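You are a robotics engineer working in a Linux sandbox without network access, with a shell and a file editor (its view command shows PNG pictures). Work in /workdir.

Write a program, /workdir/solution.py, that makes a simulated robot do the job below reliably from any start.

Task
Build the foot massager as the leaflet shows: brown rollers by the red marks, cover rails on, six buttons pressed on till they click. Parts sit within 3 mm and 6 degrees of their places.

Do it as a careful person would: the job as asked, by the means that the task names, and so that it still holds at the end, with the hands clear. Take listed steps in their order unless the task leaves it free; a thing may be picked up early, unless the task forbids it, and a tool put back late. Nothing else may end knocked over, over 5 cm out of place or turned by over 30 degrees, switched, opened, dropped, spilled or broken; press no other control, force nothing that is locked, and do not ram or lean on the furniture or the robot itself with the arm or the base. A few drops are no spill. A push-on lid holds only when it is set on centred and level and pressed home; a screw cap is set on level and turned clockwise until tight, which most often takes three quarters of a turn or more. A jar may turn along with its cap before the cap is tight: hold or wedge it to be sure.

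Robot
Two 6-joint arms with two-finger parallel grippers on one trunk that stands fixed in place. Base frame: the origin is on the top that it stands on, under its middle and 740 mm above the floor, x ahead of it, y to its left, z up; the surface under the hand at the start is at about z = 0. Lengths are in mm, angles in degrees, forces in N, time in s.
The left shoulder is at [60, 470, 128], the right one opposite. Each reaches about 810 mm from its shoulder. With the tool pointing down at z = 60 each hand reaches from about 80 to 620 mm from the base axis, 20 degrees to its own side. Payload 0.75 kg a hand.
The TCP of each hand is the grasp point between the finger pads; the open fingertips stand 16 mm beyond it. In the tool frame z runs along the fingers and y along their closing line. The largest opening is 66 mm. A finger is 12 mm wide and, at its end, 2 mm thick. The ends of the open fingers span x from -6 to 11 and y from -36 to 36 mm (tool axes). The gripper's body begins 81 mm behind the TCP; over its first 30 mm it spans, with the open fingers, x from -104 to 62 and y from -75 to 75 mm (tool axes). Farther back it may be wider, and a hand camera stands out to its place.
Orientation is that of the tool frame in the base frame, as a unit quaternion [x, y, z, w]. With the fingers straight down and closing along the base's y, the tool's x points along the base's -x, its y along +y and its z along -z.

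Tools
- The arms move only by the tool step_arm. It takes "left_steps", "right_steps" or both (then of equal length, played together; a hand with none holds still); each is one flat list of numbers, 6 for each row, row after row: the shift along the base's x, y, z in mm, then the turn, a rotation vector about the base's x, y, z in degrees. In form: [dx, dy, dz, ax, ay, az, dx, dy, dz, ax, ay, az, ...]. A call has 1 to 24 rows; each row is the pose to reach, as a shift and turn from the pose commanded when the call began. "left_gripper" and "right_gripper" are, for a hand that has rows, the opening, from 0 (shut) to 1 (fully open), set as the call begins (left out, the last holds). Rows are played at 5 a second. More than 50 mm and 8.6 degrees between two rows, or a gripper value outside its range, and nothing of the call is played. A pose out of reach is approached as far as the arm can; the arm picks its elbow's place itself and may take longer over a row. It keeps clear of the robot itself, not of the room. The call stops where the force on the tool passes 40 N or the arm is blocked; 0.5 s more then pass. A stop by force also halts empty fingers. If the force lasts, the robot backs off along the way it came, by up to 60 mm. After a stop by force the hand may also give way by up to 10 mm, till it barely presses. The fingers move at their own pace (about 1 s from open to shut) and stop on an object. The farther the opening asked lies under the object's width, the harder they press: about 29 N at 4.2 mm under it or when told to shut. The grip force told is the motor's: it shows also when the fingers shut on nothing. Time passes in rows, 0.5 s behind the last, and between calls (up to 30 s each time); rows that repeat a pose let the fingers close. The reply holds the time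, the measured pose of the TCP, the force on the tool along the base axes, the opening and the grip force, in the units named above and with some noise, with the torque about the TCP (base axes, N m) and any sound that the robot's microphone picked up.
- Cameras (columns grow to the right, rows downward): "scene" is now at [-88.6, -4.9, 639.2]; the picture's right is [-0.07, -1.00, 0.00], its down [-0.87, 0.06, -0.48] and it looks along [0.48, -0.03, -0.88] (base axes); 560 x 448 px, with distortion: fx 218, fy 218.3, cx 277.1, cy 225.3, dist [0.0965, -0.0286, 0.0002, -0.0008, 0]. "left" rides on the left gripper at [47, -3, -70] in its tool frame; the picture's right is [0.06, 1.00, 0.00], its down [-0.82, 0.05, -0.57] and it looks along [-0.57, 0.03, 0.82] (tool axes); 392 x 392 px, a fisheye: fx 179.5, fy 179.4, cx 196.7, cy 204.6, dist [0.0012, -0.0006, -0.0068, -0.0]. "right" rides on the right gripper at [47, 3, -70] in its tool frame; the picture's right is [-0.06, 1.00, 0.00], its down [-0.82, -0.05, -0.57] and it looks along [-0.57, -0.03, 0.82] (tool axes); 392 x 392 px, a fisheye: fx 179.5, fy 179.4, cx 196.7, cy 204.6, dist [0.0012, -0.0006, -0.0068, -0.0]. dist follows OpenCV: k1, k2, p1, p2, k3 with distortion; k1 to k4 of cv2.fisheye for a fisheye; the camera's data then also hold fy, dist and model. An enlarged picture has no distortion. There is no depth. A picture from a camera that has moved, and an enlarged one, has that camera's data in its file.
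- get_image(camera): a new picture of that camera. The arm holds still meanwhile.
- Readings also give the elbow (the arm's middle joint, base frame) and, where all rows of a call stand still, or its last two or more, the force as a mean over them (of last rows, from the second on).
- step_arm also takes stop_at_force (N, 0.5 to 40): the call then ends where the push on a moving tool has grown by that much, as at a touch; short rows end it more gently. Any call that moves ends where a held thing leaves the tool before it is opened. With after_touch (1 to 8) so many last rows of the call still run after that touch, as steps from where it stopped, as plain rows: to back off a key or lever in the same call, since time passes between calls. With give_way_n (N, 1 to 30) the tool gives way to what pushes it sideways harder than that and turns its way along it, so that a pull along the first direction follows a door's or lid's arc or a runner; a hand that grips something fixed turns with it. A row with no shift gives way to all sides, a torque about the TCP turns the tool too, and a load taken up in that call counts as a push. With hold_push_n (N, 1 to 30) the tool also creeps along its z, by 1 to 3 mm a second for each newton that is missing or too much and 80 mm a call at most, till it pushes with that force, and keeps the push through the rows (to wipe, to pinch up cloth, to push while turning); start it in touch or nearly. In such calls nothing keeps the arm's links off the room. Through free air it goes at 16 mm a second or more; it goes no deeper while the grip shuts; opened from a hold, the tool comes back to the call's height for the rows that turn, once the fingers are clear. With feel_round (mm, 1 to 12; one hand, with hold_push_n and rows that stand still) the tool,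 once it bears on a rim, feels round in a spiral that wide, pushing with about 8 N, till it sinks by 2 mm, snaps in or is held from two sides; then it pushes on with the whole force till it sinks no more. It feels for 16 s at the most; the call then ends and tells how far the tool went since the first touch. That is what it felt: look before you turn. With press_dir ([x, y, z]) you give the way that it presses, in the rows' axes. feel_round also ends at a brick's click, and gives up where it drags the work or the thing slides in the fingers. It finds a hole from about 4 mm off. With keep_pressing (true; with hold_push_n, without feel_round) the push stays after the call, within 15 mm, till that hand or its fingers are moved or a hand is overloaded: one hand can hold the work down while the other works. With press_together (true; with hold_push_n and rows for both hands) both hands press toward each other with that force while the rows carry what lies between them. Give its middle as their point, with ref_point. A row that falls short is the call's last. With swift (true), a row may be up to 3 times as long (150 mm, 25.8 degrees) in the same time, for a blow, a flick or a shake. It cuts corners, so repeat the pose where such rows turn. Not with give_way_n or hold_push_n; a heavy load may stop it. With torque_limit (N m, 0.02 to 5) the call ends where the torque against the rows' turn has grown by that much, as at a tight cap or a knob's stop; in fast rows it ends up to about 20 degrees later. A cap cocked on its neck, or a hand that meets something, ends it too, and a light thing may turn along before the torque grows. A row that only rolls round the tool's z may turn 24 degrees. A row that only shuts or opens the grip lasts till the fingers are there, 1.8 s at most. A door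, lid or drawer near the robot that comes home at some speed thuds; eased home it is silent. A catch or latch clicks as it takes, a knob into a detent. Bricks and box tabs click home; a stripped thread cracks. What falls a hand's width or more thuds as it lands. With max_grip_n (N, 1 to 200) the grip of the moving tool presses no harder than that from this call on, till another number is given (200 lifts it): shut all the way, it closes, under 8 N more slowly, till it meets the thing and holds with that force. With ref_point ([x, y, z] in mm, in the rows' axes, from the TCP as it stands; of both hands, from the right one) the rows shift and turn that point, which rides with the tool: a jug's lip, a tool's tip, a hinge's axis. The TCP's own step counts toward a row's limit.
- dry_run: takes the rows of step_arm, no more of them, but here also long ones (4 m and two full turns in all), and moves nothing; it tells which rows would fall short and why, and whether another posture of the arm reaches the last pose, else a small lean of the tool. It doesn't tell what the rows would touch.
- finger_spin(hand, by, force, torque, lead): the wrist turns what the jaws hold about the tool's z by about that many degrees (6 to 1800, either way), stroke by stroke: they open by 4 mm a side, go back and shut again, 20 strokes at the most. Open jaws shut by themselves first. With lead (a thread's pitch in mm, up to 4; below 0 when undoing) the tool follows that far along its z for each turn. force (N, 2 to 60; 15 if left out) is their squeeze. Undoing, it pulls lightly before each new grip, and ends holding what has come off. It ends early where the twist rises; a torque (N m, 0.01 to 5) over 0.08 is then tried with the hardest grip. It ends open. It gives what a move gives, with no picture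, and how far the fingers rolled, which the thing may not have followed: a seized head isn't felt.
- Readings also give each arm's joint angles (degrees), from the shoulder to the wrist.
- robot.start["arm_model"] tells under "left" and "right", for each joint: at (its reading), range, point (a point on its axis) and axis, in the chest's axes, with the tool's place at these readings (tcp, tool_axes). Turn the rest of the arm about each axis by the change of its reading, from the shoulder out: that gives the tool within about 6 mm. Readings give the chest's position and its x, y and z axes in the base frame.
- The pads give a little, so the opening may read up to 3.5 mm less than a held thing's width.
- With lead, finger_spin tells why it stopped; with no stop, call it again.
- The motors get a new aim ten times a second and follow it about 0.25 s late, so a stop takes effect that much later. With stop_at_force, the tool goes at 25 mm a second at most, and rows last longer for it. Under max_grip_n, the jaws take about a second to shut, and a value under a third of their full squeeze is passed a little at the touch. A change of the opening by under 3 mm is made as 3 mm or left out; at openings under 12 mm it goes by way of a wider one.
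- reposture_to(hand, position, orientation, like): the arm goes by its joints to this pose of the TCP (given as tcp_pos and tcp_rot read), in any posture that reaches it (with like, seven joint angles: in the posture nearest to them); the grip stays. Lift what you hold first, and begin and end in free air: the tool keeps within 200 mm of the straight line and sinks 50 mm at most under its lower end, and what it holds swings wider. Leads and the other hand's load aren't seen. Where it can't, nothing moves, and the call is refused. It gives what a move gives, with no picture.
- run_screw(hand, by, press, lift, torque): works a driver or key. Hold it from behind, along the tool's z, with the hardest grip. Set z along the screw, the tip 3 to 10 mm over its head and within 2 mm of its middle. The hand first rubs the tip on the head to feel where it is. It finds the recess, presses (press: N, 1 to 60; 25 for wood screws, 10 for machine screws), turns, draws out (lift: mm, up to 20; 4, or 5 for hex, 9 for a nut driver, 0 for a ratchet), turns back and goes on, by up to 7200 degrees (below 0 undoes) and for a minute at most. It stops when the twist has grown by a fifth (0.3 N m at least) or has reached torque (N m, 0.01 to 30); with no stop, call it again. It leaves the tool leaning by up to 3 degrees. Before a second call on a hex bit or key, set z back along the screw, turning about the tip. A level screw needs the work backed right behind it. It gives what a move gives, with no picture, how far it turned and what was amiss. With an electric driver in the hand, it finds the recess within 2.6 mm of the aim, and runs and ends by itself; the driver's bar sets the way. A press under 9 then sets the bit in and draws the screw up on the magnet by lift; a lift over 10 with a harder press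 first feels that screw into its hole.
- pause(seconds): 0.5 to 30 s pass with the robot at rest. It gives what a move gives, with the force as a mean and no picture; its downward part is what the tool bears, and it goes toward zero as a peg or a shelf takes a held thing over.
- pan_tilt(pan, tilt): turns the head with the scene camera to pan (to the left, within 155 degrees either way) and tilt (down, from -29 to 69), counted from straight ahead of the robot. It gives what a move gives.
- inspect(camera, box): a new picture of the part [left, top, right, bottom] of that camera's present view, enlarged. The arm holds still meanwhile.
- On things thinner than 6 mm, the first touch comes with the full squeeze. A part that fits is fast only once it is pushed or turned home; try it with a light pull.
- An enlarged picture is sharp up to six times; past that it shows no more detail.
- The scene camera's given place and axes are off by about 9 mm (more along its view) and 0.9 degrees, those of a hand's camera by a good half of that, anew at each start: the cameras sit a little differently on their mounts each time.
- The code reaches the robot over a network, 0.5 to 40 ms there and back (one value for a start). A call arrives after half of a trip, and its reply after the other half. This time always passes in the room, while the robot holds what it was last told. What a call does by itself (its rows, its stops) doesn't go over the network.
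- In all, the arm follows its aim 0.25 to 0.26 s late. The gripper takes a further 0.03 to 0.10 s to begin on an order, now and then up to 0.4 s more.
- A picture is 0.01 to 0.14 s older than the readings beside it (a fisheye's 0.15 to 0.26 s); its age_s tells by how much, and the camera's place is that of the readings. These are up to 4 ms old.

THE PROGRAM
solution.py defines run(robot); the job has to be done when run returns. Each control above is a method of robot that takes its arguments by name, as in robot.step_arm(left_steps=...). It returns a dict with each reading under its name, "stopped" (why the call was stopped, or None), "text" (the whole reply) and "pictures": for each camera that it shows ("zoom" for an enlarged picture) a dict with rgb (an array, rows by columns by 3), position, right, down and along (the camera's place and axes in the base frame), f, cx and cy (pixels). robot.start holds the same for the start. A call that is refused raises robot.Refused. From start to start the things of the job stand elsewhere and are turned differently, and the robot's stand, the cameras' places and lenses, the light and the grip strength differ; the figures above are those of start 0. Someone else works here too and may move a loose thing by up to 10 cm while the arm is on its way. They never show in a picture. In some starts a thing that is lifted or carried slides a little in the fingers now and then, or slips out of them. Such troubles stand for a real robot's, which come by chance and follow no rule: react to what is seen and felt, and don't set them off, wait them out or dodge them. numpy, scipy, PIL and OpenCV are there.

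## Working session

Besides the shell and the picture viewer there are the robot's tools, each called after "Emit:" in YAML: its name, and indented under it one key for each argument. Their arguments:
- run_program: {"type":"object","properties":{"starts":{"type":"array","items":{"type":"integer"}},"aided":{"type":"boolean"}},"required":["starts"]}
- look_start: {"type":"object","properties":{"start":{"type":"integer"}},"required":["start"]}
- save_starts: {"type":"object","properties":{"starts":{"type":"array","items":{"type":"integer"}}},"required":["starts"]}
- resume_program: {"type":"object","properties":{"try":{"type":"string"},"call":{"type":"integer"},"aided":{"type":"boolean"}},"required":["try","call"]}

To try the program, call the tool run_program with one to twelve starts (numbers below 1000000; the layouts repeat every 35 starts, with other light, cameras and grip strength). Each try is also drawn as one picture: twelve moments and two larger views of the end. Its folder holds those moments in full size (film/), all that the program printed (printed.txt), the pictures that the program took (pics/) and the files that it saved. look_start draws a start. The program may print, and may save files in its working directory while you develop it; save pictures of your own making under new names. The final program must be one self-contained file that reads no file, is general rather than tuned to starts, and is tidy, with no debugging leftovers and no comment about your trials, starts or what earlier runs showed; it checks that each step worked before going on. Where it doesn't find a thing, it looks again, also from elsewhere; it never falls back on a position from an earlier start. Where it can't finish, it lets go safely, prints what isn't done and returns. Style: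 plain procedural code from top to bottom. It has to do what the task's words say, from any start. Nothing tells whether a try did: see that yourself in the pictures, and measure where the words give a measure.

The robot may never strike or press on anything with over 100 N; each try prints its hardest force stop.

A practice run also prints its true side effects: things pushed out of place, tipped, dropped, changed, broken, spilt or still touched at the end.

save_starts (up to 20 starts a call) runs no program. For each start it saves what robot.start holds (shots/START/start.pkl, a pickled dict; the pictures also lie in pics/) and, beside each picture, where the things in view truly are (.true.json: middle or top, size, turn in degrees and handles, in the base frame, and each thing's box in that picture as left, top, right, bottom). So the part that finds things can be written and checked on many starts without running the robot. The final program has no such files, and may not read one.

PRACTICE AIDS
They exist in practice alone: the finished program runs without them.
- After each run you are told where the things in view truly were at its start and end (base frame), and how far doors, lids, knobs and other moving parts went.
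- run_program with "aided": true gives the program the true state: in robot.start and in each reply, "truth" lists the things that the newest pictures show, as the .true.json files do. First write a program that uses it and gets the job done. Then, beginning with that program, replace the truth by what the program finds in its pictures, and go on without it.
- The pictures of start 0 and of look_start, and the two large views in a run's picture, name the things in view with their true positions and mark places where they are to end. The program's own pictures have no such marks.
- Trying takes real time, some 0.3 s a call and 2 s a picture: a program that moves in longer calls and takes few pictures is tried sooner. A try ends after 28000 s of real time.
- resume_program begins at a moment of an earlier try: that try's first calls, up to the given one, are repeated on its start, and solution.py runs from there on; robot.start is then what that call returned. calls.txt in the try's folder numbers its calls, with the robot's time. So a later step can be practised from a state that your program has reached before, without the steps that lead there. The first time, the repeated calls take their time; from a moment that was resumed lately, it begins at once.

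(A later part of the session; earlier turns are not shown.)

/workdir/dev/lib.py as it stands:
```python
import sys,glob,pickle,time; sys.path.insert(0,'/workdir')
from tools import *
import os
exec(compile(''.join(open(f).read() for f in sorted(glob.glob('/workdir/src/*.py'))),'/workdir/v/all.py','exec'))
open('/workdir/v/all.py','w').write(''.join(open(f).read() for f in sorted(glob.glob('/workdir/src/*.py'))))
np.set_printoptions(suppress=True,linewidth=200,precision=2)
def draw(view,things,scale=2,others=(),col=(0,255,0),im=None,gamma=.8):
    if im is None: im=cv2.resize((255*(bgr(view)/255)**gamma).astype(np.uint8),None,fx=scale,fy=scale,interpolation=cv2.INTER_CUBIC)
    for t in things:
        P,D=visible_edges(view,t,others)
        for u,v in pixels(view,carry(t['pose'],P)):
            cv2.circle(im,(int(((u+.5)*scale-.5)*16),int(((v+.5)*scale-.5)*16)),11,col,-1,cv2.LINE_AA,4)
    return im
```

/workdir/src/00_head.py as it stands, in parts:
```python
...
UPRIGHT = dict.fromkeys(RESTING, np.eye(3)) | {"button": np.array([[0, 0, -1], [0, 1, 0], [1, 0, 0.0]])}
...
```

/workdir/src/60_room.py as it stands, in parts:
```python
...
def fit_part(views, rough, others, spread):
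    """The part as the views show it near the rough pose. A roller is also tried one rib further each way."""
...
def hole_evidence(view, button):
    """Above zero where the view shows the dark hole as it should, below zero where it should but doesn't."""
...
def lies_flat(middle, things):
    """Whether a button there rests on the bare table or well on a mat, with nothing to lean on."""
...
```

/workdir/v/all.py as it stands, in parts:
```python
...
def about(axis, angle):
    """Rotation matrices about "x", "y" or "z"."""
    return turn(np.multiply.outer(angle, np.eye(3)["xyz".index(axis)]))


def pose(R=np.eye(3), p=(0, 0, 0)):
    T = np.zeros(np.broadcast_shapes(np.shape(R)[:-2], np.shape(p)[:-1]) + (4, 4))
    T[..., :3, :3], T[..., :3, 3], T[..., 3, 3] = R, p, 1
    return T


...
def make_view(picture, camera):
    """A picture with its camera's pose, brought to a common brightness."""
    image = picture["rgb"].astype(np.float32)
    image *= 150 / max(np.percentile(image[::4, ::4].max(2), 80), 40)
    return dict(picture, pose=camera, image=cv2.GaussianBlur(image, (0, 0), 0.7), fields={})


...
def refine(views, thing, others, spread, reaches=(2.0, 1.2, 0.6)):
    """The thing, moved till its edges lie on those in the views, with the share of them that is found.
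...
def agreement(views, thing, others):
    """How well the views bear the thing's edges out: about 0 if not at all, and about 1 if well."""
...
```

```bash
cd /workdir; cat src/80_job.py
```

```text
# ---------------------------------------------------------------- taking a part

def spread_of(kind, shift, swing):
    """How far a part's pose may be off; the roll of a turned part doesn't show."""
    if kind == "button":
        return [shift / 4, shift, shift, 0.01, 0.01, 0.01]
    return [shift] * 3 + [swing / 2 if kind == "rail" else 0.01, swing, swing]


def hover_over(world, arm, tool, opening=None):
    points, room = load_points(arm, opening)
    return travel(world, arm, hovering(tool, points, room), opening)


def examine(world, part, job):
    """Looks at a loose part from the hand and corrects its pose. Tells whether it is there."""
    arm, views, opening = job["arm"], [], WIDTHS[part["kind"]] + 12
    others = [thing for thing in everything(world) if thing is not part]
    if part["kind"] == "button":
        for tool in viewpoints(world, arm, part["pose"][:3, 3], (-25, -15), (190,))[:1]:
            travel(world, arm, tool, opening)
            views.append(hand_view(world, arm, corners(part, 12)))
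    hover_over(world, arm, job["pose"] @ inv(job["grip"]), opening)
    views.append(hand_view(world, arm, corners(part, 12)))
    if part["kind"] == "button":
        for mat in [thing for thing in others if thing["kind"] == "mat"]:
            fit = fit_shape(views, mat, [part], [3, 3, 1, 0.1, 0.1, 0.5])
            mat["pose"] = fit["pose"] if fit["share"] > 0.5 and fit["count"] > 20 else mat["pose"]
        found = fit_button(views, part, others)
    else:
        found = fit_part(views, part, others + [fingers(arm)], spread_of(part["kind"], 5, 5))
    if found["agreement"] < 0.6:
        return False
    part["pose"] = found["pose"]
    return True


def look_at_held(world, arm, fresh=False):
    """Measures how the part sits in the fingers. Tells whether it is there."""
    part, kind, hand = arm["held"], arm["held"]["kind"], [fingers(arm, np.eye(4))]
    if abs(arm["opening"] - WIDTHS[kind] + 1.5) > 3:
        return False
    if kind == "rail":
        targets = [None] + [carry(held_part(arm)["pose"], grid([x - 16, x + 16], [-16, 16], [-10, 10])) for x in PEGS]
    else:
        targets = [corners(held_part(arm), 6)]
    views = [dict(hand_view(world, arm, points), pose=arm["mount"]) for points in targets]
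    steady = refine(views, part, hand, spread_of(kind, 0.7, 0.7), (1.5, 1.0, 0.7))
    steady = with_merit(views, dict(steady, agreement=agreement(views, steady, hand)))
    spread = [2, 4, 4, 0.01, 0.01, 0.01] if kind == "button" else np.multiply(spread_of(kind, 4, 6), [1, 0.2, 1, 1, 1, 0.3])
    free = fit_part(views, part, hand, spread)
    found = free if fresh or free["merit"] > steady["merit"] + 0.06 else steady
    if found["merit"] < 0.62 and kind != "button":
        views = [dict(hand_view(world, arm), pose=arm["mount"])] + views[kind == "rail":]
        swung = [pose(about("y", angle), (x, 0, 8)) @ pose(p=-8 * UP) @ part["pose"]
                 for angle in range(-40, 41, 10) for x in (-8, 8)]
        free = max((fit_part(views, dict(part, pose=T), hand, spread) for T in swung), key=lambda fit: fit["merit"])
        found = free if free["merit"] > found["merit"] + 0.1 else found
    if found["merit"] > 0.5:
        arm["held"] = {"kind": kind, "pose": found["pose"]}
    return found["merit"] > 0.5


def let_go(world, arm):
    """Takes the push off the arm, opens the fingers a little and draws them up and away."""
    robot, opening = world["robot"], max(arm["opening"] + 6.5, WIDTHS[arm["held"]["kind"]] + 5)
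    glide(robot, arm, arm["q"] + SAG + np.clip(arm["command"] - arm["q"] - SAG, -PLAY, PLAY) / 2, 6, rest=1)
    set_fingers(robot, arm, opening)
    arm["held"] = None
    reach(robot, arm, raised(tool_pose(arm), 30), 6)


def take(world, part, seats):
    """Picks the part up. Gives the job that it was taken for, or None where that failed."""
    robot, kind, job = world["robot"], part["kind"], plan(world, part, seats)
    if job is None or not examine(world, part, job):
        return None
    job = plan(world, part, seats)
    if job is None:
        return None
    arm, grip, others = job["arm"], job["grip"], [thing for thing in everything(world) if thing is not part]
    target = dict(part, pose=job["pose"])
    hover_over(world, arm, target["pose"] @ inv(grip), WIDTHS[kind] + 12)
    if not reach(robot, arm, raised(target["pose"] @ inv(grip), 24)):
        return None
    view = hand_view(world, arm, corners(target, 8))
    if kind == "button":
        level = dict(target, pose=pose(UPRIGHT[kind], target["pose"][:3, 3]))
        found = fit_part([view], level, others + [fingers(arm)], spread_of(kind, 2, 0))
        target = dict(found, pose=pose(target["pose"][:3, :3], found["pose"][:3, 3]))
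    else:
        target = fit_part([view], target, others + [fingers(arm)], spread_of(kind, 2, 1.5))
    if target["agreement"] < 0.55 or not reach(robot, arm, raised(target["pose"] @ inv(grip), 3), 6):
        return None
    settle(robot, arm, grip, target["pose"], [0.8, 0.8, 0.8, 0.5, 0.5, 0.5], 4)
    low = tool_pose(arm)
    set_fingers(robot, arm, 0)
    arm["held"] = {"kind": kind, "pose": pose(grip[:3, :3], (inv(low) @ target["pose"])[:3, 3] * [1, 0, 1])}
    if abs(arm["opening"] - WIDTHS[kind] + 1.5) < 3:
        reach(robot, arm, raised(low, 30), 8)
        if look_at_held(world, arm, fresh=True):
            world["loose"] = [thing for thing in world["loose"] if thing is not part]
            return job
        if arm["opening"] > 8:
            reach(robot, arm, raised(low, 2), 6)
    let_go(world, arm)
    return None


# ---------------------------------------------------------------- putting a part down

def lower(robot, arm, anchor, goal, step=4):
    """Lowers the anchor to the goal, or till it bears on something. Gives the height that is left."""
    weights, heights, pushes = np.array([1, 1, 1, 0.5, 0.5, 0.7 if arm["held"]["kind"] != "button" else 0.1]), [], []
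    for _ in range(30):
        heights.append((tool_pose(arm) @ anchor)[2, 3] - goal[2, 3])
        pushes.append(arm["force"][2])
        stalled = len(heights) > 3 and heights[-4] - heights[-1] < 1.5
        if heights[-1] < 0.7 or stalled or len(heights) > 1 and heights[-2] - heights[-1] < 1 and pushes[-1] > pushes[0] + 7:
            break
        if nudge(robot, arm, anchor, raised(goal, max(heights[-1] - step, -0.4)), weights)["stopped"]:
            break
    return (tool_pose(arm) @ anchor)[2, 3] - goal[2, 3]


def set_down(world, arm, seats):
    """Sets the held part on the table, for a better grip or for the other hand. Tells whether it lies there."""
    robot = world["robot"]
    tool = place_to_set_down(world, arm, seats) if arm["opening"] > 8 else None
    if tool is not None:
        hover_over(world, arm, tool)
        look_at_held(world, arm)
    if arm["opening"] < 8:
        arm["held"] = None
    if arm["held"] is None or tool is None:
        return False
    goal = tool @ arm["held"]["pose"]
    goal = raised(goal, 0.5 - underside(dict(arm["held"], pose=goal)))
    reach(robot, arm, raised(goal, 8) @ inv(arm["held"]["pose"]))
    left = lower(robot, arm, arm["held"]["pose"], goal, 3)
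    world["loose"].append(at_rest(held_part(arm)))
    let_go(world, arm)
    return left < 4


def look_at_frame(world, arm, spread):
    """Measures where the frame stands, from the hand. Tells whether it is about where it was."""
    others = [fingers(arm)] + ([held_part(arm)] if arm["held"] else [])
    frame = fit_frame(world, [hand_view(world, arm)], world["frame"], spread, others)
    if frame is None or frame["agreement"] < 0.45 or norm(gap(frame["pose"], world["frame"]["pose"])) > 9:
        return False
    world["frame"] = frame
    return True


def press(robot, arm):
    """Presses straight down, harder and harder, till the click. Tells whether it came."""
    start = arm["force"][2]
    for _ in range(8):
        if arm["clicked"] or arm["force"][2] > start + 26:
            break
        if glide(robot, arm, arm["command"] + readings_for(arm, raised(tool_pose(arm), -3)) - arm["q"], 2)["stopped"]:
            break
    return arm["clicked"]


def sits(world, arm, seat):
    """Looks at the part that was just let go. Tells whether it sits in its place."""
    part, kind = seated(world, seat), seat["kind"]
    if kind == "rail":
        views = [hand_view(world, arm)]
    else:
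        views = [hand_view(world, arm, corners(part, 12))]
    found = fit_part(views, part, assembly(world) + [fingers(arm)], spread_of(kind, 2, 2))
    off = gap(found["pose"], part["pose"])
    return found["merit"] > (0.7 if kind == "button" else 0.4) and norm(off[:3]) < 4 and norm(off[3:]) < 5


def fit_on(world, arm, seats):
    """Puts the held part in one of the seats. Tells whether it sits there; if not, the hand may still hold it."""
    robot, kind = world["robot"], arm["held"]["kind"]
    for attempt, miss in enumerate(MISSES):
        goals = seat_goals(world, seats)
        _, k = easiest(arm, arm["held"]["pose"], goals, WIDTHS[kind] + 5, everything(world))
        if k is None:
            return False
        seat, place = seats[k * len(seats) // len(goals)], inv(world["frame"]["pose"]) @ goals[k]
        above = raised(goals[k], GATES[kind] + 4) @ inv(arm["held"]["pose"])
        if norm(gap(above, tool_pose(arm)) * [1, 1, 0, 1, 1, 1]) > 12:
            hover_over(world, arm, above)
            if not look_at_held(world, arm):
                return False
            if not look_at_frame(world, arm, [4, 4, 2, 0.5, 0.5, 2]):
                survey(world)
                continue
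        reach(robot, arm, raised(world["frame"]["pose"] @ place, GATES[kind] + 4) @ inv(arm["held"]["pose"]), 8)
        grip = arm["held"]["pose"]
        if not look_at_held(world, arm):
            return False
        if not look_at_frame(world, arm, [2, 2, 1, 0.4, 0.4, 1]):
            survey(world)
            continue
        if norm(gap(arm["held"]["pose"], grip)) > 8:
            continue
        anchor, arm["clicked"] = arm["held"]["pose"], False
        goal = moved(world["frame"]["pose"] @ place, np.r_[about("z", heading(tool_pose(arm)[:3, 0])) @ miss, 0, 0, 0])
        settle(robot, arm, anchor, raised(goal, GATES[kind]), AIMS[kind])
        if kind == "button":
            home = lower(robot, arm, anchor, raised(goal, 1), 2.5) < 3.5 and press(robot, arm)
        else:
            home = lower(robot, arm, anchor, goal) < 2.5 and look_at_held(world, arm)
            home = home and norm(gap(held_part(arm)["pose"], goal) * [1, 1, 0.7, 0, 0, 0]) < 3.5
            home = home and abs(held_part(arm)["pose"][2, 0]) < 0.07
        if home or arm["clicked"]:
            let_go(world, arm)
            seat["filled"] = sits(world, arm, seat)
            return seat["filled"]
        reach(robot, arm, raised(tool_pose(arm), goal[2, 3] + GATES[kind] + 6 - held_part(arm)["pose"][2, 3]), 5)
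    return False


# ---------------------------------------------------------------- the job

def advance(world, seats):
    """Brings one part into one of the seats, or nearer to that. Tells whether all went as it should."""
    jobs = [(plan(world, part, seats), part) for part in world["loose"] if part["kind"] == seats[0]["kind"]]
    jobs = [(job["cost"] + 4 * troubles(world, part), part) for job, part in jobs if job]
    if not jobs:
        return False
    part = min(jobs, key=lambda pair: pair[0])[1]
    job = take(world, part, seats)
    if job is None:
        world["troubles"].append(part["pose"][:3, 3])
        return False
    arm = job["arm"]
    if job["direct"] and fit_on(world, arm, seats):
        return True
    return arm["held"] is not None and set_down(world, arm, seats)


def troubles(world, part):
    """How often taking a part has failed at this place."""
    return sum(norm(place - part["pose"][:3, 3]) < 15 for place in world["troubles"])


def build(world):
    """Works through the leaflet's steps. Stops at one that can't be done."""
    for step in world["steps"]:
        failures = 0
        for _ in range(8 * len(step)):
            seats = [seat for seat in step if not seat["filled"]]
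            if not seats or failures > 4 + len(step):
                break
            if not advance(world, seats):
                failures += 1
                if any(arm["held"] for arm in world["arms"]):
                    return
                survey(world)
        if not all(seat["filled"] for seat in step):
            return


def run(robot):
    world = make_world(robot)
    for arm in world["arms"]:
        find_mount(robot, arm)
    robot.pan_tilt(pan=0, tilt=60)
    if any(survey(world) and calibrate(world) for _ in range(3)):
        build(world)
    survey(world)
    print("Not done:", [seat["kind"] for step in world["steps"] for seat in step if not seat["filled"]])
```

```bash
cd /workdir; ls runs/019_start5 | head -20; cat dev/sum.sh; cat dev/h1.py; cat tools.py | head -60; dev/sum.sh 019_start5 150 | sed -n '1,400p' | tail -170
```

```text
calls.txt
checks.pkl
f001_frame.jpg
f002_frame.jpg
f003_frame.jpg
f004_frame.jpg
f005_frame.jpg
f006_frame.jpg
f007_frame.jpg
f008_frame.jpg
f009_frame.jpg
f010_frame.jpg
f011_frame.jpg
f012_frame.jpg
f013_frame.jpg
f014_frame.jpg
f015_frame.jpg
f016_smooth.jpg
f017_smooth.jpg
f018_smooth.jpg
#!/bin/sh
# compact view of a run's log
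grep -v "f[0-9]*_\(frame\|button\|rail\|smooth\|ribbed\|green\) (\|held True\|sits True\|^ *$\|SOUND \['heard: snap" runs/$1/printed.txt | sed 's/  */ /g; s/\[ /[/g' | cut -c1-${2:-120}
exec(open('/workdir/dev/lib.py').read())
rec,W=pickle.load(open('runs/017_start7/log.pkl','rb'))
R={r[0][:4]:r for r in rec}
def views(n): return [make_view(v,v['pose']) for v in R[n][1]]
import numpy as np, cv2, pickle, json
def montage(ims, cols, scale=1):
    h=max(i.shape[0] for i in ims); w=max(i.shape[1] for i in ims)
    rows=(len(ims)+cols-1)//cols
    M=np.zeros((rows*h,cols*w,3),np.uint8)
    for k,i in enumerate(ims):
        M[(k//cols)*h:(k//cols)*h+i.shape[0],(k%cols)*w:(k%cols)*w+i.shape[1]]=i
    if scale!=1: M=cv2.resize(M,None,fx=scale,fy=scale,interpolation=cv2.INTER_CUBIC if scale>1 else cv2.INTER_AREA)
    return M
def pics(run, tagf=None):
    L=pickle.load(open(f'runs/{run}/log.pkl','rb'))
    out=[]
    for tag,r,S in L:
        for c,p in r.get('pictures',{}).items():
            if tagf is None or tag in tagf: out.append((tag,c,p,S,r))
    return out
def bgr(p): return np.ascontiguousarray(p['rgb'][:,:,::-1])
def plot(panels, name='v/a.png', W=1500, H=200):
    cols=[(200,80,0),(0,140,255),(0,160,0),(0,0,220),(160,0,160),(90,90,90)]
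    ims=[]
    for title,curves in panels:
        im=np.full((H,W,3),255,np.uint8); lo=min(np.nanmin(c) for c in curves); hi=max(np.nanmax(c) for c in curves)+1e-6
        st=10**np.floor(np.log10((hi-lo)/2.5)); st*=[m for m in(1,2,5,10) if (hi-lo)/(st*m)<9][0]
        Y=lambda v:int(H-8-(v-lo)/(hi-lo)*(H-16))
        for v in np.arange(np.ceil(lo/st)*st,hi,st):
            cv2.line(im,(40,Y(v)),(W,Y(v)),(220,220,220)); cv2.putText(im,'%g'%round(v,4),(0,Y(v)+4),0,.4,(0,0,0))
        for c,col in zip(curves,cols):
            pts=[(int(45+i*(W-50)/max(1,len(c)-1)),Y(v)) for i,v in enumerate(c) if np.isfinite(v)]
            cv2.polylines(im,[np.array(pts)],False,col,1,cv2.LINE_AA)
            for q in pts: cv2.circle(im,q,2,col,-1)
        cv2.putText(im,title,(50,14),0,.5,(0,0,0)); cv2.line(im,(0,H-1),(W,H-1),(0,0,0)); ims.append(im)
    cv2.imwrite(name,np.concatenate(ims))
[312 489s] TAKE ribbed (228.5 286.4 23.7|90 90)
[322 503s] settle True [-0.87 -0.18 -0.48 -0.44 -0.35 -0.12]
[325 507s] take -> ('left', 'direct', 'cost 0.2', 'tilt 1', 'open', 29.3)
[336 521s] settle True [0.03 0.38 -0.94 0.05 -0.28 -0.03]
[344 532s] lower [-0.38 0.03 0.1 -0.78 -0.4 -0.01] [-0.41 3.78 8.12]
[349 538s] fit_on -> True
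[349 538s] TAKE ribbed (485.3 -207.4 23.7|90 90)
[358 556s] settle True [0.3 -0.42 0.47 -0.05 0.19 -0.58]
[361 560s] take -> ('right', 'direct', 'cost 0.3', 'tilt 1', 'open', 29.5)
[377 586s] settle False [0.4 0.73 0.79 -0.3 -0.11 -0.04]
[387 599s] lower [-0.26 0.59 0.44 0.35 -0.06 0.18] [-0.8 1.15 10.29]
[392 605s] fit_on -> True
[392 605s] TAKE rail (353.9 -280.9 14.0|0 90)
[398 615s] take -> None
[406 620s] survey True [('rai', 328, 366), ('rai', 328, -263), ('rai', 331, 418), ('but', 334, -396), ('but', 279, -361), ('but', 429, -331), ('but', 
[406 620s] TAKE rail (328.8 -263.3 14.0|0 90)
[414 634s] settle True [0.48 -0.92 -0.09 0.51 -0.25 0.12]
[419 638s] take -> ('right', 'direct', 'cost 0.1', 'tilt 1', 'open', 20.9)
[432 649s] settle True [-0.01 -0.17 1.66 0.12 0.06 -0.2 ]
[441 661s] lower [0.27 0.22 0.45 0.92 0.23 0.09] [1. 0.93 3.21]
[448 667s] fit_on -> True
[448 667s] TAKE rail (328.8 366.2 14.0|0 90)
[457 682s] settle True [-0.43 0.22 0.94 -0.06 0.04 -0.15]
[462 686s] take -> ('left', 'direct', 'cost 0.1', 'tilt 0', 'open', 20.9)
[481 705s] settle False [-1.33 0.31 -0.76 -0.28 -0.2 -0.13]
[485 711s] lower [0.32 -0.87 19.9 -1.09 -0.19 -0.27] [0.42 -1.17 12.58]
[499 726s] settle False [-0.73 0.59 -0.48 0.98 0.63 0.22]
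[508 738s] lower [-0.86 -0.43 -0.35 -0.45 0.46 -0.14] [-3.22 -0.98 3.42]
[515 744s] fit_on -> True
[515 744s] TAKE rail (331.4 418.8 14.0|0 90)
[524 756s] settle True [-0.36 -0.09 0.65 -0.29 -0.92 0.17]
[529 761s] take -> ('left', 'direct', 'cost 0.3', 'tilt 1', 'open', 20.9)
[548 781s] settle False [0.27 0.1 0.71 0.01 -0.31 -0.33]
[552 786s] lower [0.04 -0.97 21.4 -0.82 0.16 0.18] [1.23 -2.91 9.15]
[563 798s] settle True [0.28 0.03 1.61 -0.31 -0.55 0.11]
[574 813s] lower [-0.28 0.38 2.39 -1.28 0.18 -0.31] [-3.11 5.32 16.64]
[581 819s] fit_on -> True
[581 819s] TAKE button (334.7 -396.9 9.0|0 0)
[592 842s] settle True [-0.01 0.01 0.21 0.07 -0.17 0.03]
[595 846s] take -> ('right', 'direct', 'cost 1.6', 'tilt 15', 'open', 21.1)
[607 864s] settle True [0.15 0.37 0.41 0.35 0.29 -0.3 ]
[614 873s] lower [1.22 0.99 3.49 0.57 0.3 0.68] [1.66 3.43 9.58]
[622 884s] press False [3.46 5.62 18.13] (272.6 -79.7 50.1|-102 3)
[624 889s] held False (-2.0 2.1 14.6|-0 165) open 16.1
[624 889s] fit_on -> False
[628 902s] held False (-2.0 2.1 14.6|-0 165) open 16.1
[631 907s] lower [-0.04 -0.67 -0.02 -0.49 -0.3 -0.07] [-0.25 -2.38 1.17]
[634 913s] set_down -> True (110.0 79.3 9.0|0 0)
[634 913s] TAKE button (110.0 79.3 9.0|0 0)
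[646 939s] settle True [0.2 1.02 -0.37 0.35 -0.63 0.25]
[649 943s] take -> ('left', 'relay', 'cost 7.3', 'tilt 37', 'open', 19.4)
[660 962s] lower [-0.04 0.06 0.41 -1.02 -1.34 -1.1 ] [0.28 -0.86 1.83]
[663 967s] set_down -> True (109.3 180.8 9.0|0 0)
[663 967s] TAKE button (109.3 180.8 9.0|0 0)
[674 988s] settle True [0.72 -0.04 0.08 -0.34 0.12 0.13]
[677 992s] take -> ('left', 'direct', 'cost 1.5', 'tilt 15', 'open', 19.8)
[688 1004s] settle True [-0.03 0.36 0.26 -0.21 0.12 0.49]
[695 1014s] lower [0.1 0.75 -1.71 -0.76 0.42 0.68] [1.04 -1.98 1.41]
[697 1016s] press True [-1.2 0.77 10.55] (252.4 132.6 55.2|30 1)
[701 1022s] fit_on -> True
[701 1022s] TAKE button (376.7 -332.0 17.0|0 0)
[713 1042s] settle True [-0.63 0.17 0.67 0.05 -0.02 -0.07]
[716 1047s] take -> ('right', 'direct', 'cost 1.7', 'tilt 15', 'open', 19.8)
[727 1062s] settle True [-0.23 -0.22 0.2 -0.89 0.72 -1.03]
[731 1068s] lower [0.8 0.25 7.03 0.22 0.79 -1.86] [1.56 4.2 10.32]
[744 1082s] settle True [0.34 -0.02 -0.85 -0.34 0.36 -0.4 ]
[752 1093s] lower [-0.37 0.31 -0.33 0.5 0.53 -1.21] [-0.1 1.84 1.77]
[755 1097s] press True [-1.47 0.99 15.15] (264.2 -89.1 53.0|-98 0)
[759 1103s] fit_on -> True
[759 1103s] TAKE button (429.2 -332.0 17.0|0 0)
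[771 1123s] settle True [0.06 -0.05 -0.72 0.18 -0.19 0.08]
[774 1127s] take -> ('right', 'direct', 'cost 1.8', 'tilt 15', 'open', 19.8)
[783 1140s] settle True [-0.33 -0.25 0.07 0.11 -0.07 -0.24]
[790 1149s] lower [0.74 0.81 5.41 0.27 -0.56 -0.71] [-0.27 -2.1 9.99]
[807 1178s] settle True [0.08 0.09 -0.01 -0.01 -0.07 0.23]
[813 1186s] lower [0.79 1.2 5.37 0.44 0.15 0.89] [0.69 2.99 10.26]
[821 1196s] settle True [-0.5 -0.33 0.03 0.28 0.31 0.15]
[828 1205s] lower [0.62 0.74 5.84 0.55 0.21 1.87] [0.58 1.29 7.52]
[835 1214s] settle True [-0.02 -0.37 0.89 0.07 0.52 -0.05]
[838 1218s] lower [0.27 0.45 11.19 0.03 0.5 0.31] [-0.09 -0.86 1.47]
[850 1234s] settle False [-1.09 -0.4 0.57 0.28 0.45 0.9 ]
[856 1241s] lower [-0.11 1.05 5.42 0.62 0.04 1.77] [-0.32 1.73 9.38]
[862 1249s] settle True [0.21 -0.09 2.2 0.03 0.49 -0.36]
[871 1261s] lower [0.84 1.21 5.34 0.49 0.22 1.13] [-0.43 -1.3 7.92]
[880 1272s] settle True [-0.03 -0.65 -0.14 0.21 0.54 0.44]
[887 1282s] lower [0.82 0.36 5.57 0.31 0.42 1.64] [-0.48 -1.98 6.78]
[888 1284s] fit_on -> False
[900 1308s] lower [-0.28 -0.55 -0.67 0.01 -0.22 -0.74] [-0.27 1.1 2.2 ]
[903 1314s] set_down -> True (89.6 79.7 9.0|0 0)
[903 1314s] TAKE button (89.6 79.7 9.0|0 0)
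[917 1348s] settle True [-0.14 -0.33 0.74 0. 0.23 0.05]
[920 1352s] take -> ('left', 'direct', 'cost 1.5', 'tilt 15', 'open', 19.6)
[935 1372s] settle False [0.41 1.59 -2.32 0.44 0.69 0.31]
[938 1376s] lower [-1.05 -1.06 7.13 0.07 0.63 -0.45] [-0.32 0.15 2.43]
[947 1388s] settle True [0.44 0.36 0.72 0.43 0.69 0.13]
[957 1401s] lower [0.53 0.43 0.23 0.03 0.67 -1.29] [1.38 0.04 2.53]
[959 1404s] press True [-0.25 3.99 11.54] (258.7 22.5 56.1|2 0)
[963 1410s] fit_on -> True
[963 1410s] TAKE button (279.1 -361.5 9.0|0 0)
[977 1443s] settle True [-0.04 -1.12 -0.16 0.53 -0.16 -0.11]
[980 1447s] take -> ('right', 'direct', 'cost 1.9', 'tilt 14', 'open', 19.4)
[995 1468s] settle False [0.51 0.99 0.94 -0.16 0.01 -0.17]
[1003 1480s] lower [1.97 -1.66 0.26 -0.01 0.59 0.23] [-0.67 -3.1 2.75]
[1011 1490s] press False [-10.59 -12.48 28.83] (454.2 -78.5 57.3|-122 1)
[1021 1504s] settle True [-0.21 -0.57 -0.35 0.19 0.08 -0.3 ]
[1031 1518s] lower [1.76 -2.24 0.01 0.47 0.22 0.92] [5.87 2.47 3.34]
[1039 1529s] press False [-10.17 -12. 28.97] (454.1 -78.3 57.5|-120 1)
[1046 1540s] settle True [-0.12 -0.3 1.77 -0.01 -0.03 -0.26]
[1055 1551s] lower [0.83 -0.92 0.02 0.12 0.32 0.36] [1.34 -0.06 6.57]
[1063 1562s] press False [-11.05 -11.81 30.66] (454.0 -78.0 57.3|-139 1)
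[1072 1575s] settle True [0.05 0.52 0.48 0.16 0.21 -0.18]
[1078 1583s] lower [1.74 -0.02 6.27 0.34 0.22 0.21] [0.3 -0.91 4.64]
[1084 1591s] settle True [0.03 -0.11 0.11 0.06 -0.34 -0.26]
[1087 1595s] lower [0.21 -0.08 9.28 0.08 -0.11 0.32] [-2.87 -3.19 0.86]
[1093 1602s] settle True [-0.03 0.43 1.6 -0.26 0.68 -0.41]
[1104 1617s] lower [1.05 -1.09 0.78 0.06 0.69 -0.21] [6.04 3.53 3.57]
[1112 1628s] press False [-6.82 -8.72 30.79] (453.8 -79.0 57.5|-117 1)
[1119 1639s] settle True [-0.13 0.23 0.53 0.35 -0.14 -0.33]
[1129 1652s] lower [1.73 -1.32 0.66 0.09 0.42 0.58] [3.35 0.42 9.82]
[1137 1662s] press False [-9.4 -11.84 29.54] (453.9 -78.5 57.6|-128 1)
[1138 1667s] fit_on -> False
[1148 1687s] lower [0.15 -0.81 -1.47 -0.03 -0.35 -0.48] [0.56 2.18 1.27]
[1151 1693s] set_down -> True (90.2 79.2 9.0|0 0)
[1151 1693s] TAKE button (90.2 79.2 9.0|0 0)
[1168 1730s] settle False [0.08 -1.31 0.69 0.61 0.03 -0.27]
[1171 1735s] take -> ('left', 'direct', 'cost 1.6', 'tilt 16', 'open', 19.8)
[1179 1745s] settle True [0.36 -0.18 -1.72 0.07 -0.17 0.67]
[1183 1750s] lower [0.82 -1.3 6.72 -0.34 0.18 0.14] [-1.93 0.67 6.74]
[1189 1757s] settle True [-0.31 -0.01 -1.97 0.49 0.06 0.49]
[1196 1767s] lower [0.37 0.4 0.12 -0.15 0.45 -0.12] [-0.62 1.3 1.77]
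[1199 1771s] press True [-5.76 5.17 13.33] (436.7 144.3 54.6|84 0)
[1203 1777s] fit_on -> True
[1203 1777s] TAKE button (494.0 -384.2 9.0|0 0)
[1215 1802s] settle True [0.37 -0.34 0.36 0.35 0.58 -0.12]
[1218 1806s] take -> ('right', 'relay', 'cost 12.0', 'tilt 30', 'open', 19.8)
[1228 1822s] lower [0.66 0.03 0.17 0.32 -0.08 -0.1 ] [-0.39 0.09 3.03]
[1231 1828s] set_down -> True (170.7 -120.0 10.5|119 90)
[1231 1828s] TAKE button (97.1 -318.5 9.0|0 0)
[1243 1852s] settle True [-0.31 0.22 0.1 0.78 -0.16 -0.05]
[1246 1856s] take -> ('right', 'direct', 'cost 1.9', 'tilt 21', 'open', 19.8)
[1258 1872s] settle True [-0.03 -0.24 -0.3 0.23 -0.03 -0.25]
[1261 1876s] lower [1.44 1.14 9.64 0.64 -0.34 0.76] [0.97 2.1 10.62]
[1267 1883s] settle True [-0.23 0.21 1.77 -0.38 0.18 -0.27]
[1269 1886s] lower [1.76 -0.33 9.95 0.11 0.2 -0.4 ] [1.44 2.01 9.54]
[1279 1898s] settle True [0.09 -0.29 0.49 0.02 0.41 -0.06]
[1282 1903s] lower [0.07 1.4 10.32 0.3 0.19 0.34] [-1.63 -1.34 4.27]
[1287 1908s] settle True [-0.19 -0.55 -0.16 -0.35 0.44 -0.22]
[1294 1918s] lower [0.97 -0.94 2.29 0.14 0.59 0.84] [-2.06 -2.79 7.56]
[1295 1919s] press True [-3.76 -4.87 9.37] (451.6 -79.2 57.7|-39 1)
[1299 1925s] fit_on -> True
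[1299 1925s] TAKE button (170.7 -120.0 10.5|119 90)
[1309 1944s] settle True [0.51 0.5 0.73 0.01 0.02 -0.11]
[1312 1949s] take -> ('right', 'relay', 'cost 11.8', 'tilt 30', 'open', 19.8)
[1322 1966s] lower [0.47 0.32 0.61 0.57 1.16 -0.81] [-0.43 -0.64 1.5 ]
[1325 1972s] set_down -> True (150.5 -99.6 10.5|-31 90)
[1325 1972s] TAKE button (150.5 -99.6 10.5|-31 90)
[1336 1994s] settle True [-0.54 -0.58 -0.39 -0.43 -0.5 -0.21]
[1339 1998s] take -> ('right', 'relay', 'cost 7.6', 'tilt 29', 'open', 19.6)
[1347 2013s] lower [-0.66 -1.01 -2.7 -0.73 0.09 0.23] [-0.96 -3.19 1.73]
[1350 2019s] set_down -> True (209.3 179.0 9.0|0 0)
[1350 2019s] TAKE button (209.3 179.0 9.0|0 0)
[1362 2046s] settle True [-0.2 0.2 0.9 -0.13 -0.08 0.38]
[1365 2050s] take -> ('left', 'direct', 'cost 1.8', 'tilt 22', 'open', 19.4)
[1376 2063s] settle True [0.32 -0.04 -0.46 0.46 0.07 0.57]
[1385 2075s] lower [1.17 0.44 0.03 -0.01 0.35 -0.54] [2.13 -1.46 9.4 ]
[1385 2075s] press True [2.13 -1.46 9.4 ] (444.5 33.9 57.4|-47 0)
[1389 2081s] fit_on -> True
[1398 2091s] survey True [('but', 488, 37), ('but', 481, 156), ('but', 496, -83), ('but', 557, -101), ('but', 557, -65)]
Not done: []
real 1035 s, cpu 107
```

```bash
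cd /workdir; cat > dev/m.py <<'E'
import sys,cv2,glob,numpy as np
sys.path.insert(0,'/workdir')
run=sys.argv[1]; out=[]
H=int(sys.argv[2])
for a in sys.argv[3:]:
    rng=range(int(a.split('-')[0]),int(a.split('-')[-1])+1)
    for n in rng:
        f=glob.glob('/workdir/runs/%s/f%03d_*.jpg'%(run,n))
        if not f: continue
        im=cv2.imread(f[0]); im=cv2.resize(im,None,fx=H/len(im),fy=H/len(im),interpolation=cv2.INTER_AREA)
        cv2.putText(im,str(n),(4,16),0,.55,(0,255,255),2); out.append(im)
rows=[[]]
for im in out:
    if sum(i.shape[1] for i in rows[-1])+im.shape[1]>1600 and rows[-1]: rows.append([])
    rows[-1].append(im)
rows=[np.concatenate(r,1) for r in rows]; W=max(r.shape[1] for r in rows)
cv2.imwrite('/workdir/v/a.png',np.concatenate([np.pad(r,((0,0),(0,W-r.shape[1]),(0,0))) for r in rows]))
E
python3 dev/m.py 019_start5 330 126-133 195-202; grep "f12[6-9]\|f13[0-3]\|f19[5-9]\|f20[0-2]" runs/019_start5/printed.txt | sed 's/  */ /g'
```

```text
[587 834s] f126_button (336.3 -394.6 13.7|-131 0) moved [ 1.57 2.22 4.66 0. -0. 0. ] agr 0.98
[587 834s] f127_button (336.2 -394.4 14.0|174 0) moved [ 1.45 2.47 5.04 -0. -0. 0. ] agr 0.91
[590 838s] f128_button (335.9 -395.1 13.5|97 0) moved [-0.25 -0.66 -0.58 -0. -0. -0. ] agr 0.87
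[595 846s] f129_button (-2.0 2.0 14.6|-0 165) moved [-5.58 2.04 6.45 -0. 0.01 -0. ] agr 0.81
[599 856s] f130_button (-3.4 1.7 16.3|-0 165) moved [-1.33 -0.39 1.7 -0. -0. -0. ] agr 0.65
[600 856s] f131_frame (353.0 27.7 -0.8|93 90) moved [ 1.4 -1.38 -0.32 -0.18 -0.91 0.06] agr 0.73 sh 0.95
[602 858s] f132_button (0.2 0.9 12.2|-0 165) moved [ 2.3 -1.18 -2.41 0. -0. 0. ] agr 0.74
[603 858s] f133_frame (353.1 27.4 -0.8|93 90) moved [ 0.06 -0.33 0.06 0.11 -0. 0.04] agr 0.73 sh 0.90
[971 1431s] f195_button (279.6 -359.1 13.2|-128 0) moved [ 0.43 2.33 4.19 0. -0. 0. ] agr 1.37
[971 1431s] f196_button (279.6 -359.1 13.2|-175 0) moved [ 0.42 2.35 4.22 0. -0. 0. ] agr 1.29
[974 1438s] f197_button (279.1 -359.8 12.4|-87 0) moved [-0.49 -0.65 -0.79 0. 0. -0. ] agr 1.31
[980 1447s] f198_button (1.9 0.7 6.1|-0 165) moved [-0.69 0.66 -1.51 -0. 0. 0. ] agr 1.07
[983 1454s] f199_button (2.2 -0.1 5.4|-0 165) moved [ 0.35 -0.76 -0.68 -0. -0. -0. ] agr 0.80
[984 1454s] f200_frame (352.0 28.3 0.1|93 90) moved [ 1.23 1.09 -1.01 0.11 0.18 0.17] agr 0.76 sh 0.89
[986 1456s] f201_button (2.3 -0.1 5.0|-0 165) moved [ 0.42 -0.61 -0.95 -0. 0. -0. ] agr 0.74
[987 1456s] f202_frame (352.2 28.2 0.4|93 90) moved [ 0.27 -0.1 0.25 0.01 -0.04 -0.07] agr 0.74 sh 0.87
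```

View /workdir/v/a.png

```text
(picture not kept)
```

```bash
cd /workdir; cat dev/lib.py; cat > dev/h5.py <<'E'
exec(open('/workdir/dev/lib.py').read())
rec,W=pickle.load(open('runs/019_start5/log.pkl','rb'))
R={r[0][:4]:r for r in rec}
def views(n): return [make_view(v,v['pose']) for v in R[n][1]]
for n in ('f127','f196'):
    V=views(n); rough=R[n][2][0]; others=R[n][3]
    rough = dict(rough, pose=pose(UPRIGHT["button"], rough["pose"][:3, 3]))
    middle = fit_part(V, rough, others, [6, 6, 6, 0.01, 0.01, 0.01])["pose"][:3, 3]
    print(n,middle,lies_flat(middle,others),[ (o['kind'],o['pose'][:3,3]) for o in others if o['kind']=='mat'])
    axes = [(0, -90, 0.01, 0.01), (0, 90, 0.01, 0.01)] + [(yaw, 0, 0.01, 15) for yaw in range(0, 360, 30)]
    axes += [(yaw, slope, 15, 15) for slope in (-55, 55) for yaw in range(0, 360, 45)]
    for yaw, slope, *doubt in axes:
        part = dict(rough, pose=pose(about("z", yaw) @ about("y", slope), middle))
        part = refine(V, part, others, [3, 3, 3, 0.01, *doubt], (3.0, 2.0, 1.2, 0.8))
        singly = [(view, refine([view], part, others, [0.5] * 3 + [0.01] * 3, (1.0, 0.7))) for view in V]
        print(yaw,slope,part['pose'][:3,3],part['pose'][:3,0],np.array([agreement([view], fit, others) for view, fit in singly]),[hole_evidence(view, fit) for view, fit in singly])
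E
export OMP_NUM_THREADS=1; python3 dev/h5.py
```

```text
import sys,glob,pickle,time; sys.path.insert(0,'/workdir')
from tools import *
import os
exec(compile(''.join(open(f).read() for f in sorted(glob.glob('/workdir/src/*.py'))),'/workdir/v/all.py','exec'))
open('/workdir/v/all.py','w').write(''.join(open(f).read() for f in sorted(glob.glob('/workdir/src/*.py'))))
np.set_printoptions(suppress=True,linewidth=200,precision=2)
def draw(view,things,scale=2,others=(),col=(0,255,0),im=None,gamma=.8):
    if im is None: im=cv2.resize((255*(bgr(view)/255)**gamma).astype(np.uint8),None,fx=scale,fy=scale,interpolation=cv2.INTER_CUBIC)
    for t in things:
        P,D=visible_edges(view,t,others)
        for u,v in pixels(view,carry(t['pose'],P)):
            cv2.circle(im,(int(((u+.5)*scale-.5)*16),int(((v+.5)*scale-.5)*16)),11,col,-1,cv2.LINE_AA,4)
    return im
f127 [ 336.31 -394.65   13.65] True [('mat', array([ 348.91, -242.36,    5.37])), ('mat', array([327.5, 330. ,   4. ]))]
0 -90 [ 336.27 -394.55   13.84] [-0. -0.  1.] [0.97 0.86] [0.0, 0.0]
0 90 [ 336.2  -394.32   10.91] [-0.  0. -1.] [0.68 0.63] [-1.0, -1.0]
0 0 [ 337.12 -394.92   12.5 ] [ 1.   -0.07 -0.  ] [0.69 0.45] [0.0, 0.0]
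30 0 [ 336.87 -394.48   10.76] [ 0.84  0.55 -0.  ] [0.62 0.35] [0.0, 0.0]
60 0 [ 336.66 -393.95   11.47] [0.42 0.91 0.  ] [1.19 0.54] [0.0, 0.0]
90 0 [ 336.34 -394.09   11.01] [-0.02  1.   -0.  ] [1.14 0.55] [0.0, 0.0]
120 0 [ 335.26 -393.72   12.13] [-0.57  0.82 -0.  ] [0.86 0.46] [0.0, 0.0]
150 0 [ 334.71 -394.7    11.82] [-0.93  0.36  0.  ] [1.29 0.52] [0.0, 0.0]
180 0 [ 334.93 -394.47   12.08] [-0.98  0.18  0.  ] [1.16 0.63] [0.0, 0.0]
210 0 [ 336.2  -394.9    13.32] [-0.83 -0.55 -0.  ] [0.45 0.44] [0.0, 0.0]
240 0 [ 336.16 -396.04   11.97] [-0.43 -0.9  -0.  ] [0.79 0.77] [-1.0, 0.0]
270 0 [ 335.47 -395.31   13.74] [-0.13 -0.99  0.  ] [0.9  0.55] [-1.0, 0.0]
300 0 [ 336.6  -396.3    11.52] [ 0.43 -0.9  -0.  ] [0.68 0.37] [-1.0, 0.0]
330 0 [ 336.36 -393.33   15.18] [ 0.93 -0.37  0.  ] [0.85 0.48] [0.0, 0.0]
0 -55 [ 337.37 -395.01   12.83] [ 0.83 -0.03  0.56] [1.29 0.93] [0.0, 0.0]
45 -55 [ 336.45 -394.45   13.4 ] [0.22 0.52 0.83] [1.07 0.73] [0.0, 0.0]
90 -55 [ 336.54 -394.23   13.87] [0.03 0.62 0.79] [1.13 0.92] [0.0, 0.0]
135 -55 [ 335.94 -394.84   12.86] [-0.26  0.33  0.91] [1.26 0.73] [0.0, 0.0]
180 -55 [ 335.53 -394.75   13.41] [-0.32  0.09  0.94] [1.19 0.72] [0.0, 0.0]
225 -55 [ 335.76 -395.9    13.02] [-0.32 -0.51  0.8 ] [1.29 0.84] [0.0, 0.0]
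270 -55 [ 335.93 -396.05   12.85] [-0.28 -0.51  0.81] [1.28 0.88] [0.0, 0.0]
315 -55 [ 337.45 -395.04   13.23] [ 0.41 -0.23  0.88] [0.8  0.87] [0.0, 0.0]
0 55 [ 336.75 -394.51   11.01] [ 0.5   0.04 -0.86] [0.85 0.51] [-1.0, -1.0]
45 55 [ 336.59 -394.32   11.07] [ 0.33  0.44 -0.83] [0.9  0.62] [-1.0, -1.0]
90 55 [ 336.58 -394.34   11.3 ] [ 0.12  0.58 -0.81] [0.83 0.63] [-1.0, -1.0]
135 55 [ 336.3  -394.38   12.27] [-0.44  0.43 -0.79] [0.55 0.56] [-1.0, -1.0]
180 55 [ 335.5  -394.53   11.45] [-0.61  0.11 -0.78] [0.67 0.69] [-1.0, -1.0]
225 55 [ 335.6  -395.75   10.96] [-0.43 -0.4  -0.81] [0.79 0.54] [-1.0, -1.0]
270 55 [ 336.53 -396.21   11.44] [-0.05 -0.68 -0.73] [0.8  0.73] [-1.0, -1.0]
315 55 [ 336.62 -395.67   10.65] [ 0.31 -0.34 -0.89] [0.96 0.63] [-1.0, -1.0]
f196 [ 279.56 -359.14   13.19] False [('mat', array([ 348.91, -242.36,    5.37])), ('mat', array([327.5, 330. ,   4. ]))]
0 -90 [ 279.55 -359.12   13.22] [-0. -0.  1.] [1.29 1.28] [0.0, 0.0]
0 90 [ 279.58 -359.02   10.38] [ 0. -0. -1.] [0.89 0.89] [-1.0, -1.0]
0 0 [ 280.68 -358.83   12.87] [ 1.   -0.01  0.  ] [0.64 0.62] [0.0, 0.0]
30 0 [ 280.64 -357.81   12.24] [0.87 0.48 0.  ] [0.85 0.54] [0.0, 0.0]
60 0 [ 279.65 -357.85   11.34] [0.47 0.89 0.  ] [0.81 0.57] [0.0, 0.0]
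90 0 [ 279.81 -358.93    9.94] [-0.08  1.   -0.  ] [1.23 0.49] [0.0, 0.0]
120 0 [ 279.05 -357.8    11.9 ] [-0.43  0.9  -0.  ] [1.11 0.56] [0.0, 0.0]
150 0 [ 278.64 -357.63   12.64] [-0.92  0.4   0.  ] [0.91 0.67] [0.0, 0.0]
180 0 [ 277.95 -358.2    13.78] [-1.    0.05  0.  ] [1.06 0.73] [0.0, 0.0]
210 0 [ 278.48 -358.88   12.87] [-0.9  -0.43  0.  ] [0.58 0.87] [0.0, 0.0]
240 0 [ 279.59 -359.31   12.68] [-0.48 -0.88 -0.  ] [0.59 0.8 ] [-1.0, 0.0]
270 0 [ 279.61 -359.63   13.08] [-0.03 -1.    0.  ] [0.8  0.79] [-1.0, 0.0]
300 0 [ 279.67 -359.38   13.38] [ 0.44 -0.9   0.  ] [0.78 0.67] [-1.0, 0.0]
330 0 [ 280.27 -359.02   12.58] [ 0.9  -0.43  0.  ] [0.65 0.52] [0.0, 0.0]
0 -55 [ 279.5  -358.97   13.54] [ 0.29 -0.2   0.94] [0.96 1.04] [0.0, 0.0]
45 -55 [ 279.77 -357.82   13.86] [0.02 0.34 0.94] [1.   1.06] [0.0, 0.0]
90 -55 [ 279.42 -357.24   13.95] [-0.08  0.75  0.65] [1.19 1.07] [0.0, 0.0]
135 -55 [ 278.77 -358.12   13.57] [-0.31  0.28  0.91] [0.89 1.13] [0.0, 0.0]
180 -55 [ 279.1  -358.9    13.52] [-0.24  0.01  0.97] [1.15 1.16] [0.0, 0.0]
225 -55 [ 279.43 -358.98   14.16] [-0.07 -0.31  0.95] [1.25 1.23] [0.0, 0.0]
270 -55 [ 279.42 -359.03   13.91] [ 0.01 -0.41  0.91] [1.27 1.25] [0.0, 0.0]
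315 -55 [ 279.44 -359.1    13.91] [ 0.05 -0.42  0.9 ] [1.28 1.23] [0.0, 0.0]
0 55 [ 280.63 -358.36   11.23] [ 0.63  0.1  -0.77] [0.57 0.69] [-1.0, -1.0]
45 55 [ 279.92 -357.63   12.08] [ 0.27  0.49 -0.83] [0.81 0.76] [-1.0, -1.0]
90 55 [ 279.4  -357.69   12.06] [ 0.01  0.51 -0.86] [0.92 0.92] [-1.0, -1.0]
135 55 [ 278.91 -357.78   11.78] [-0.38  0.5  -0.78] [0.67 0.79] [-1.0, -1.0]
180 55 [ 279.14 -357.96   11.25] [-0.58  0.09 -0.81] [0.61 0.67] [-1.0, -1.0]
225 55 [ 278.71 -359.22   11.87] [-0.52 -0.44 -0.73] [0.73 0.64] [-1.0, -1.0]
270 55 [ 279.73 -359.21   11.76] [ 0.04 -0.51 -0.86] [0.62 0.79] [-1.0, -1.0]
315 55 [ 279.95 -359.1    11.  ] [ 0.36 -0.41 -0.84] [0.64 0.81] [-1.0, -1.0]
```

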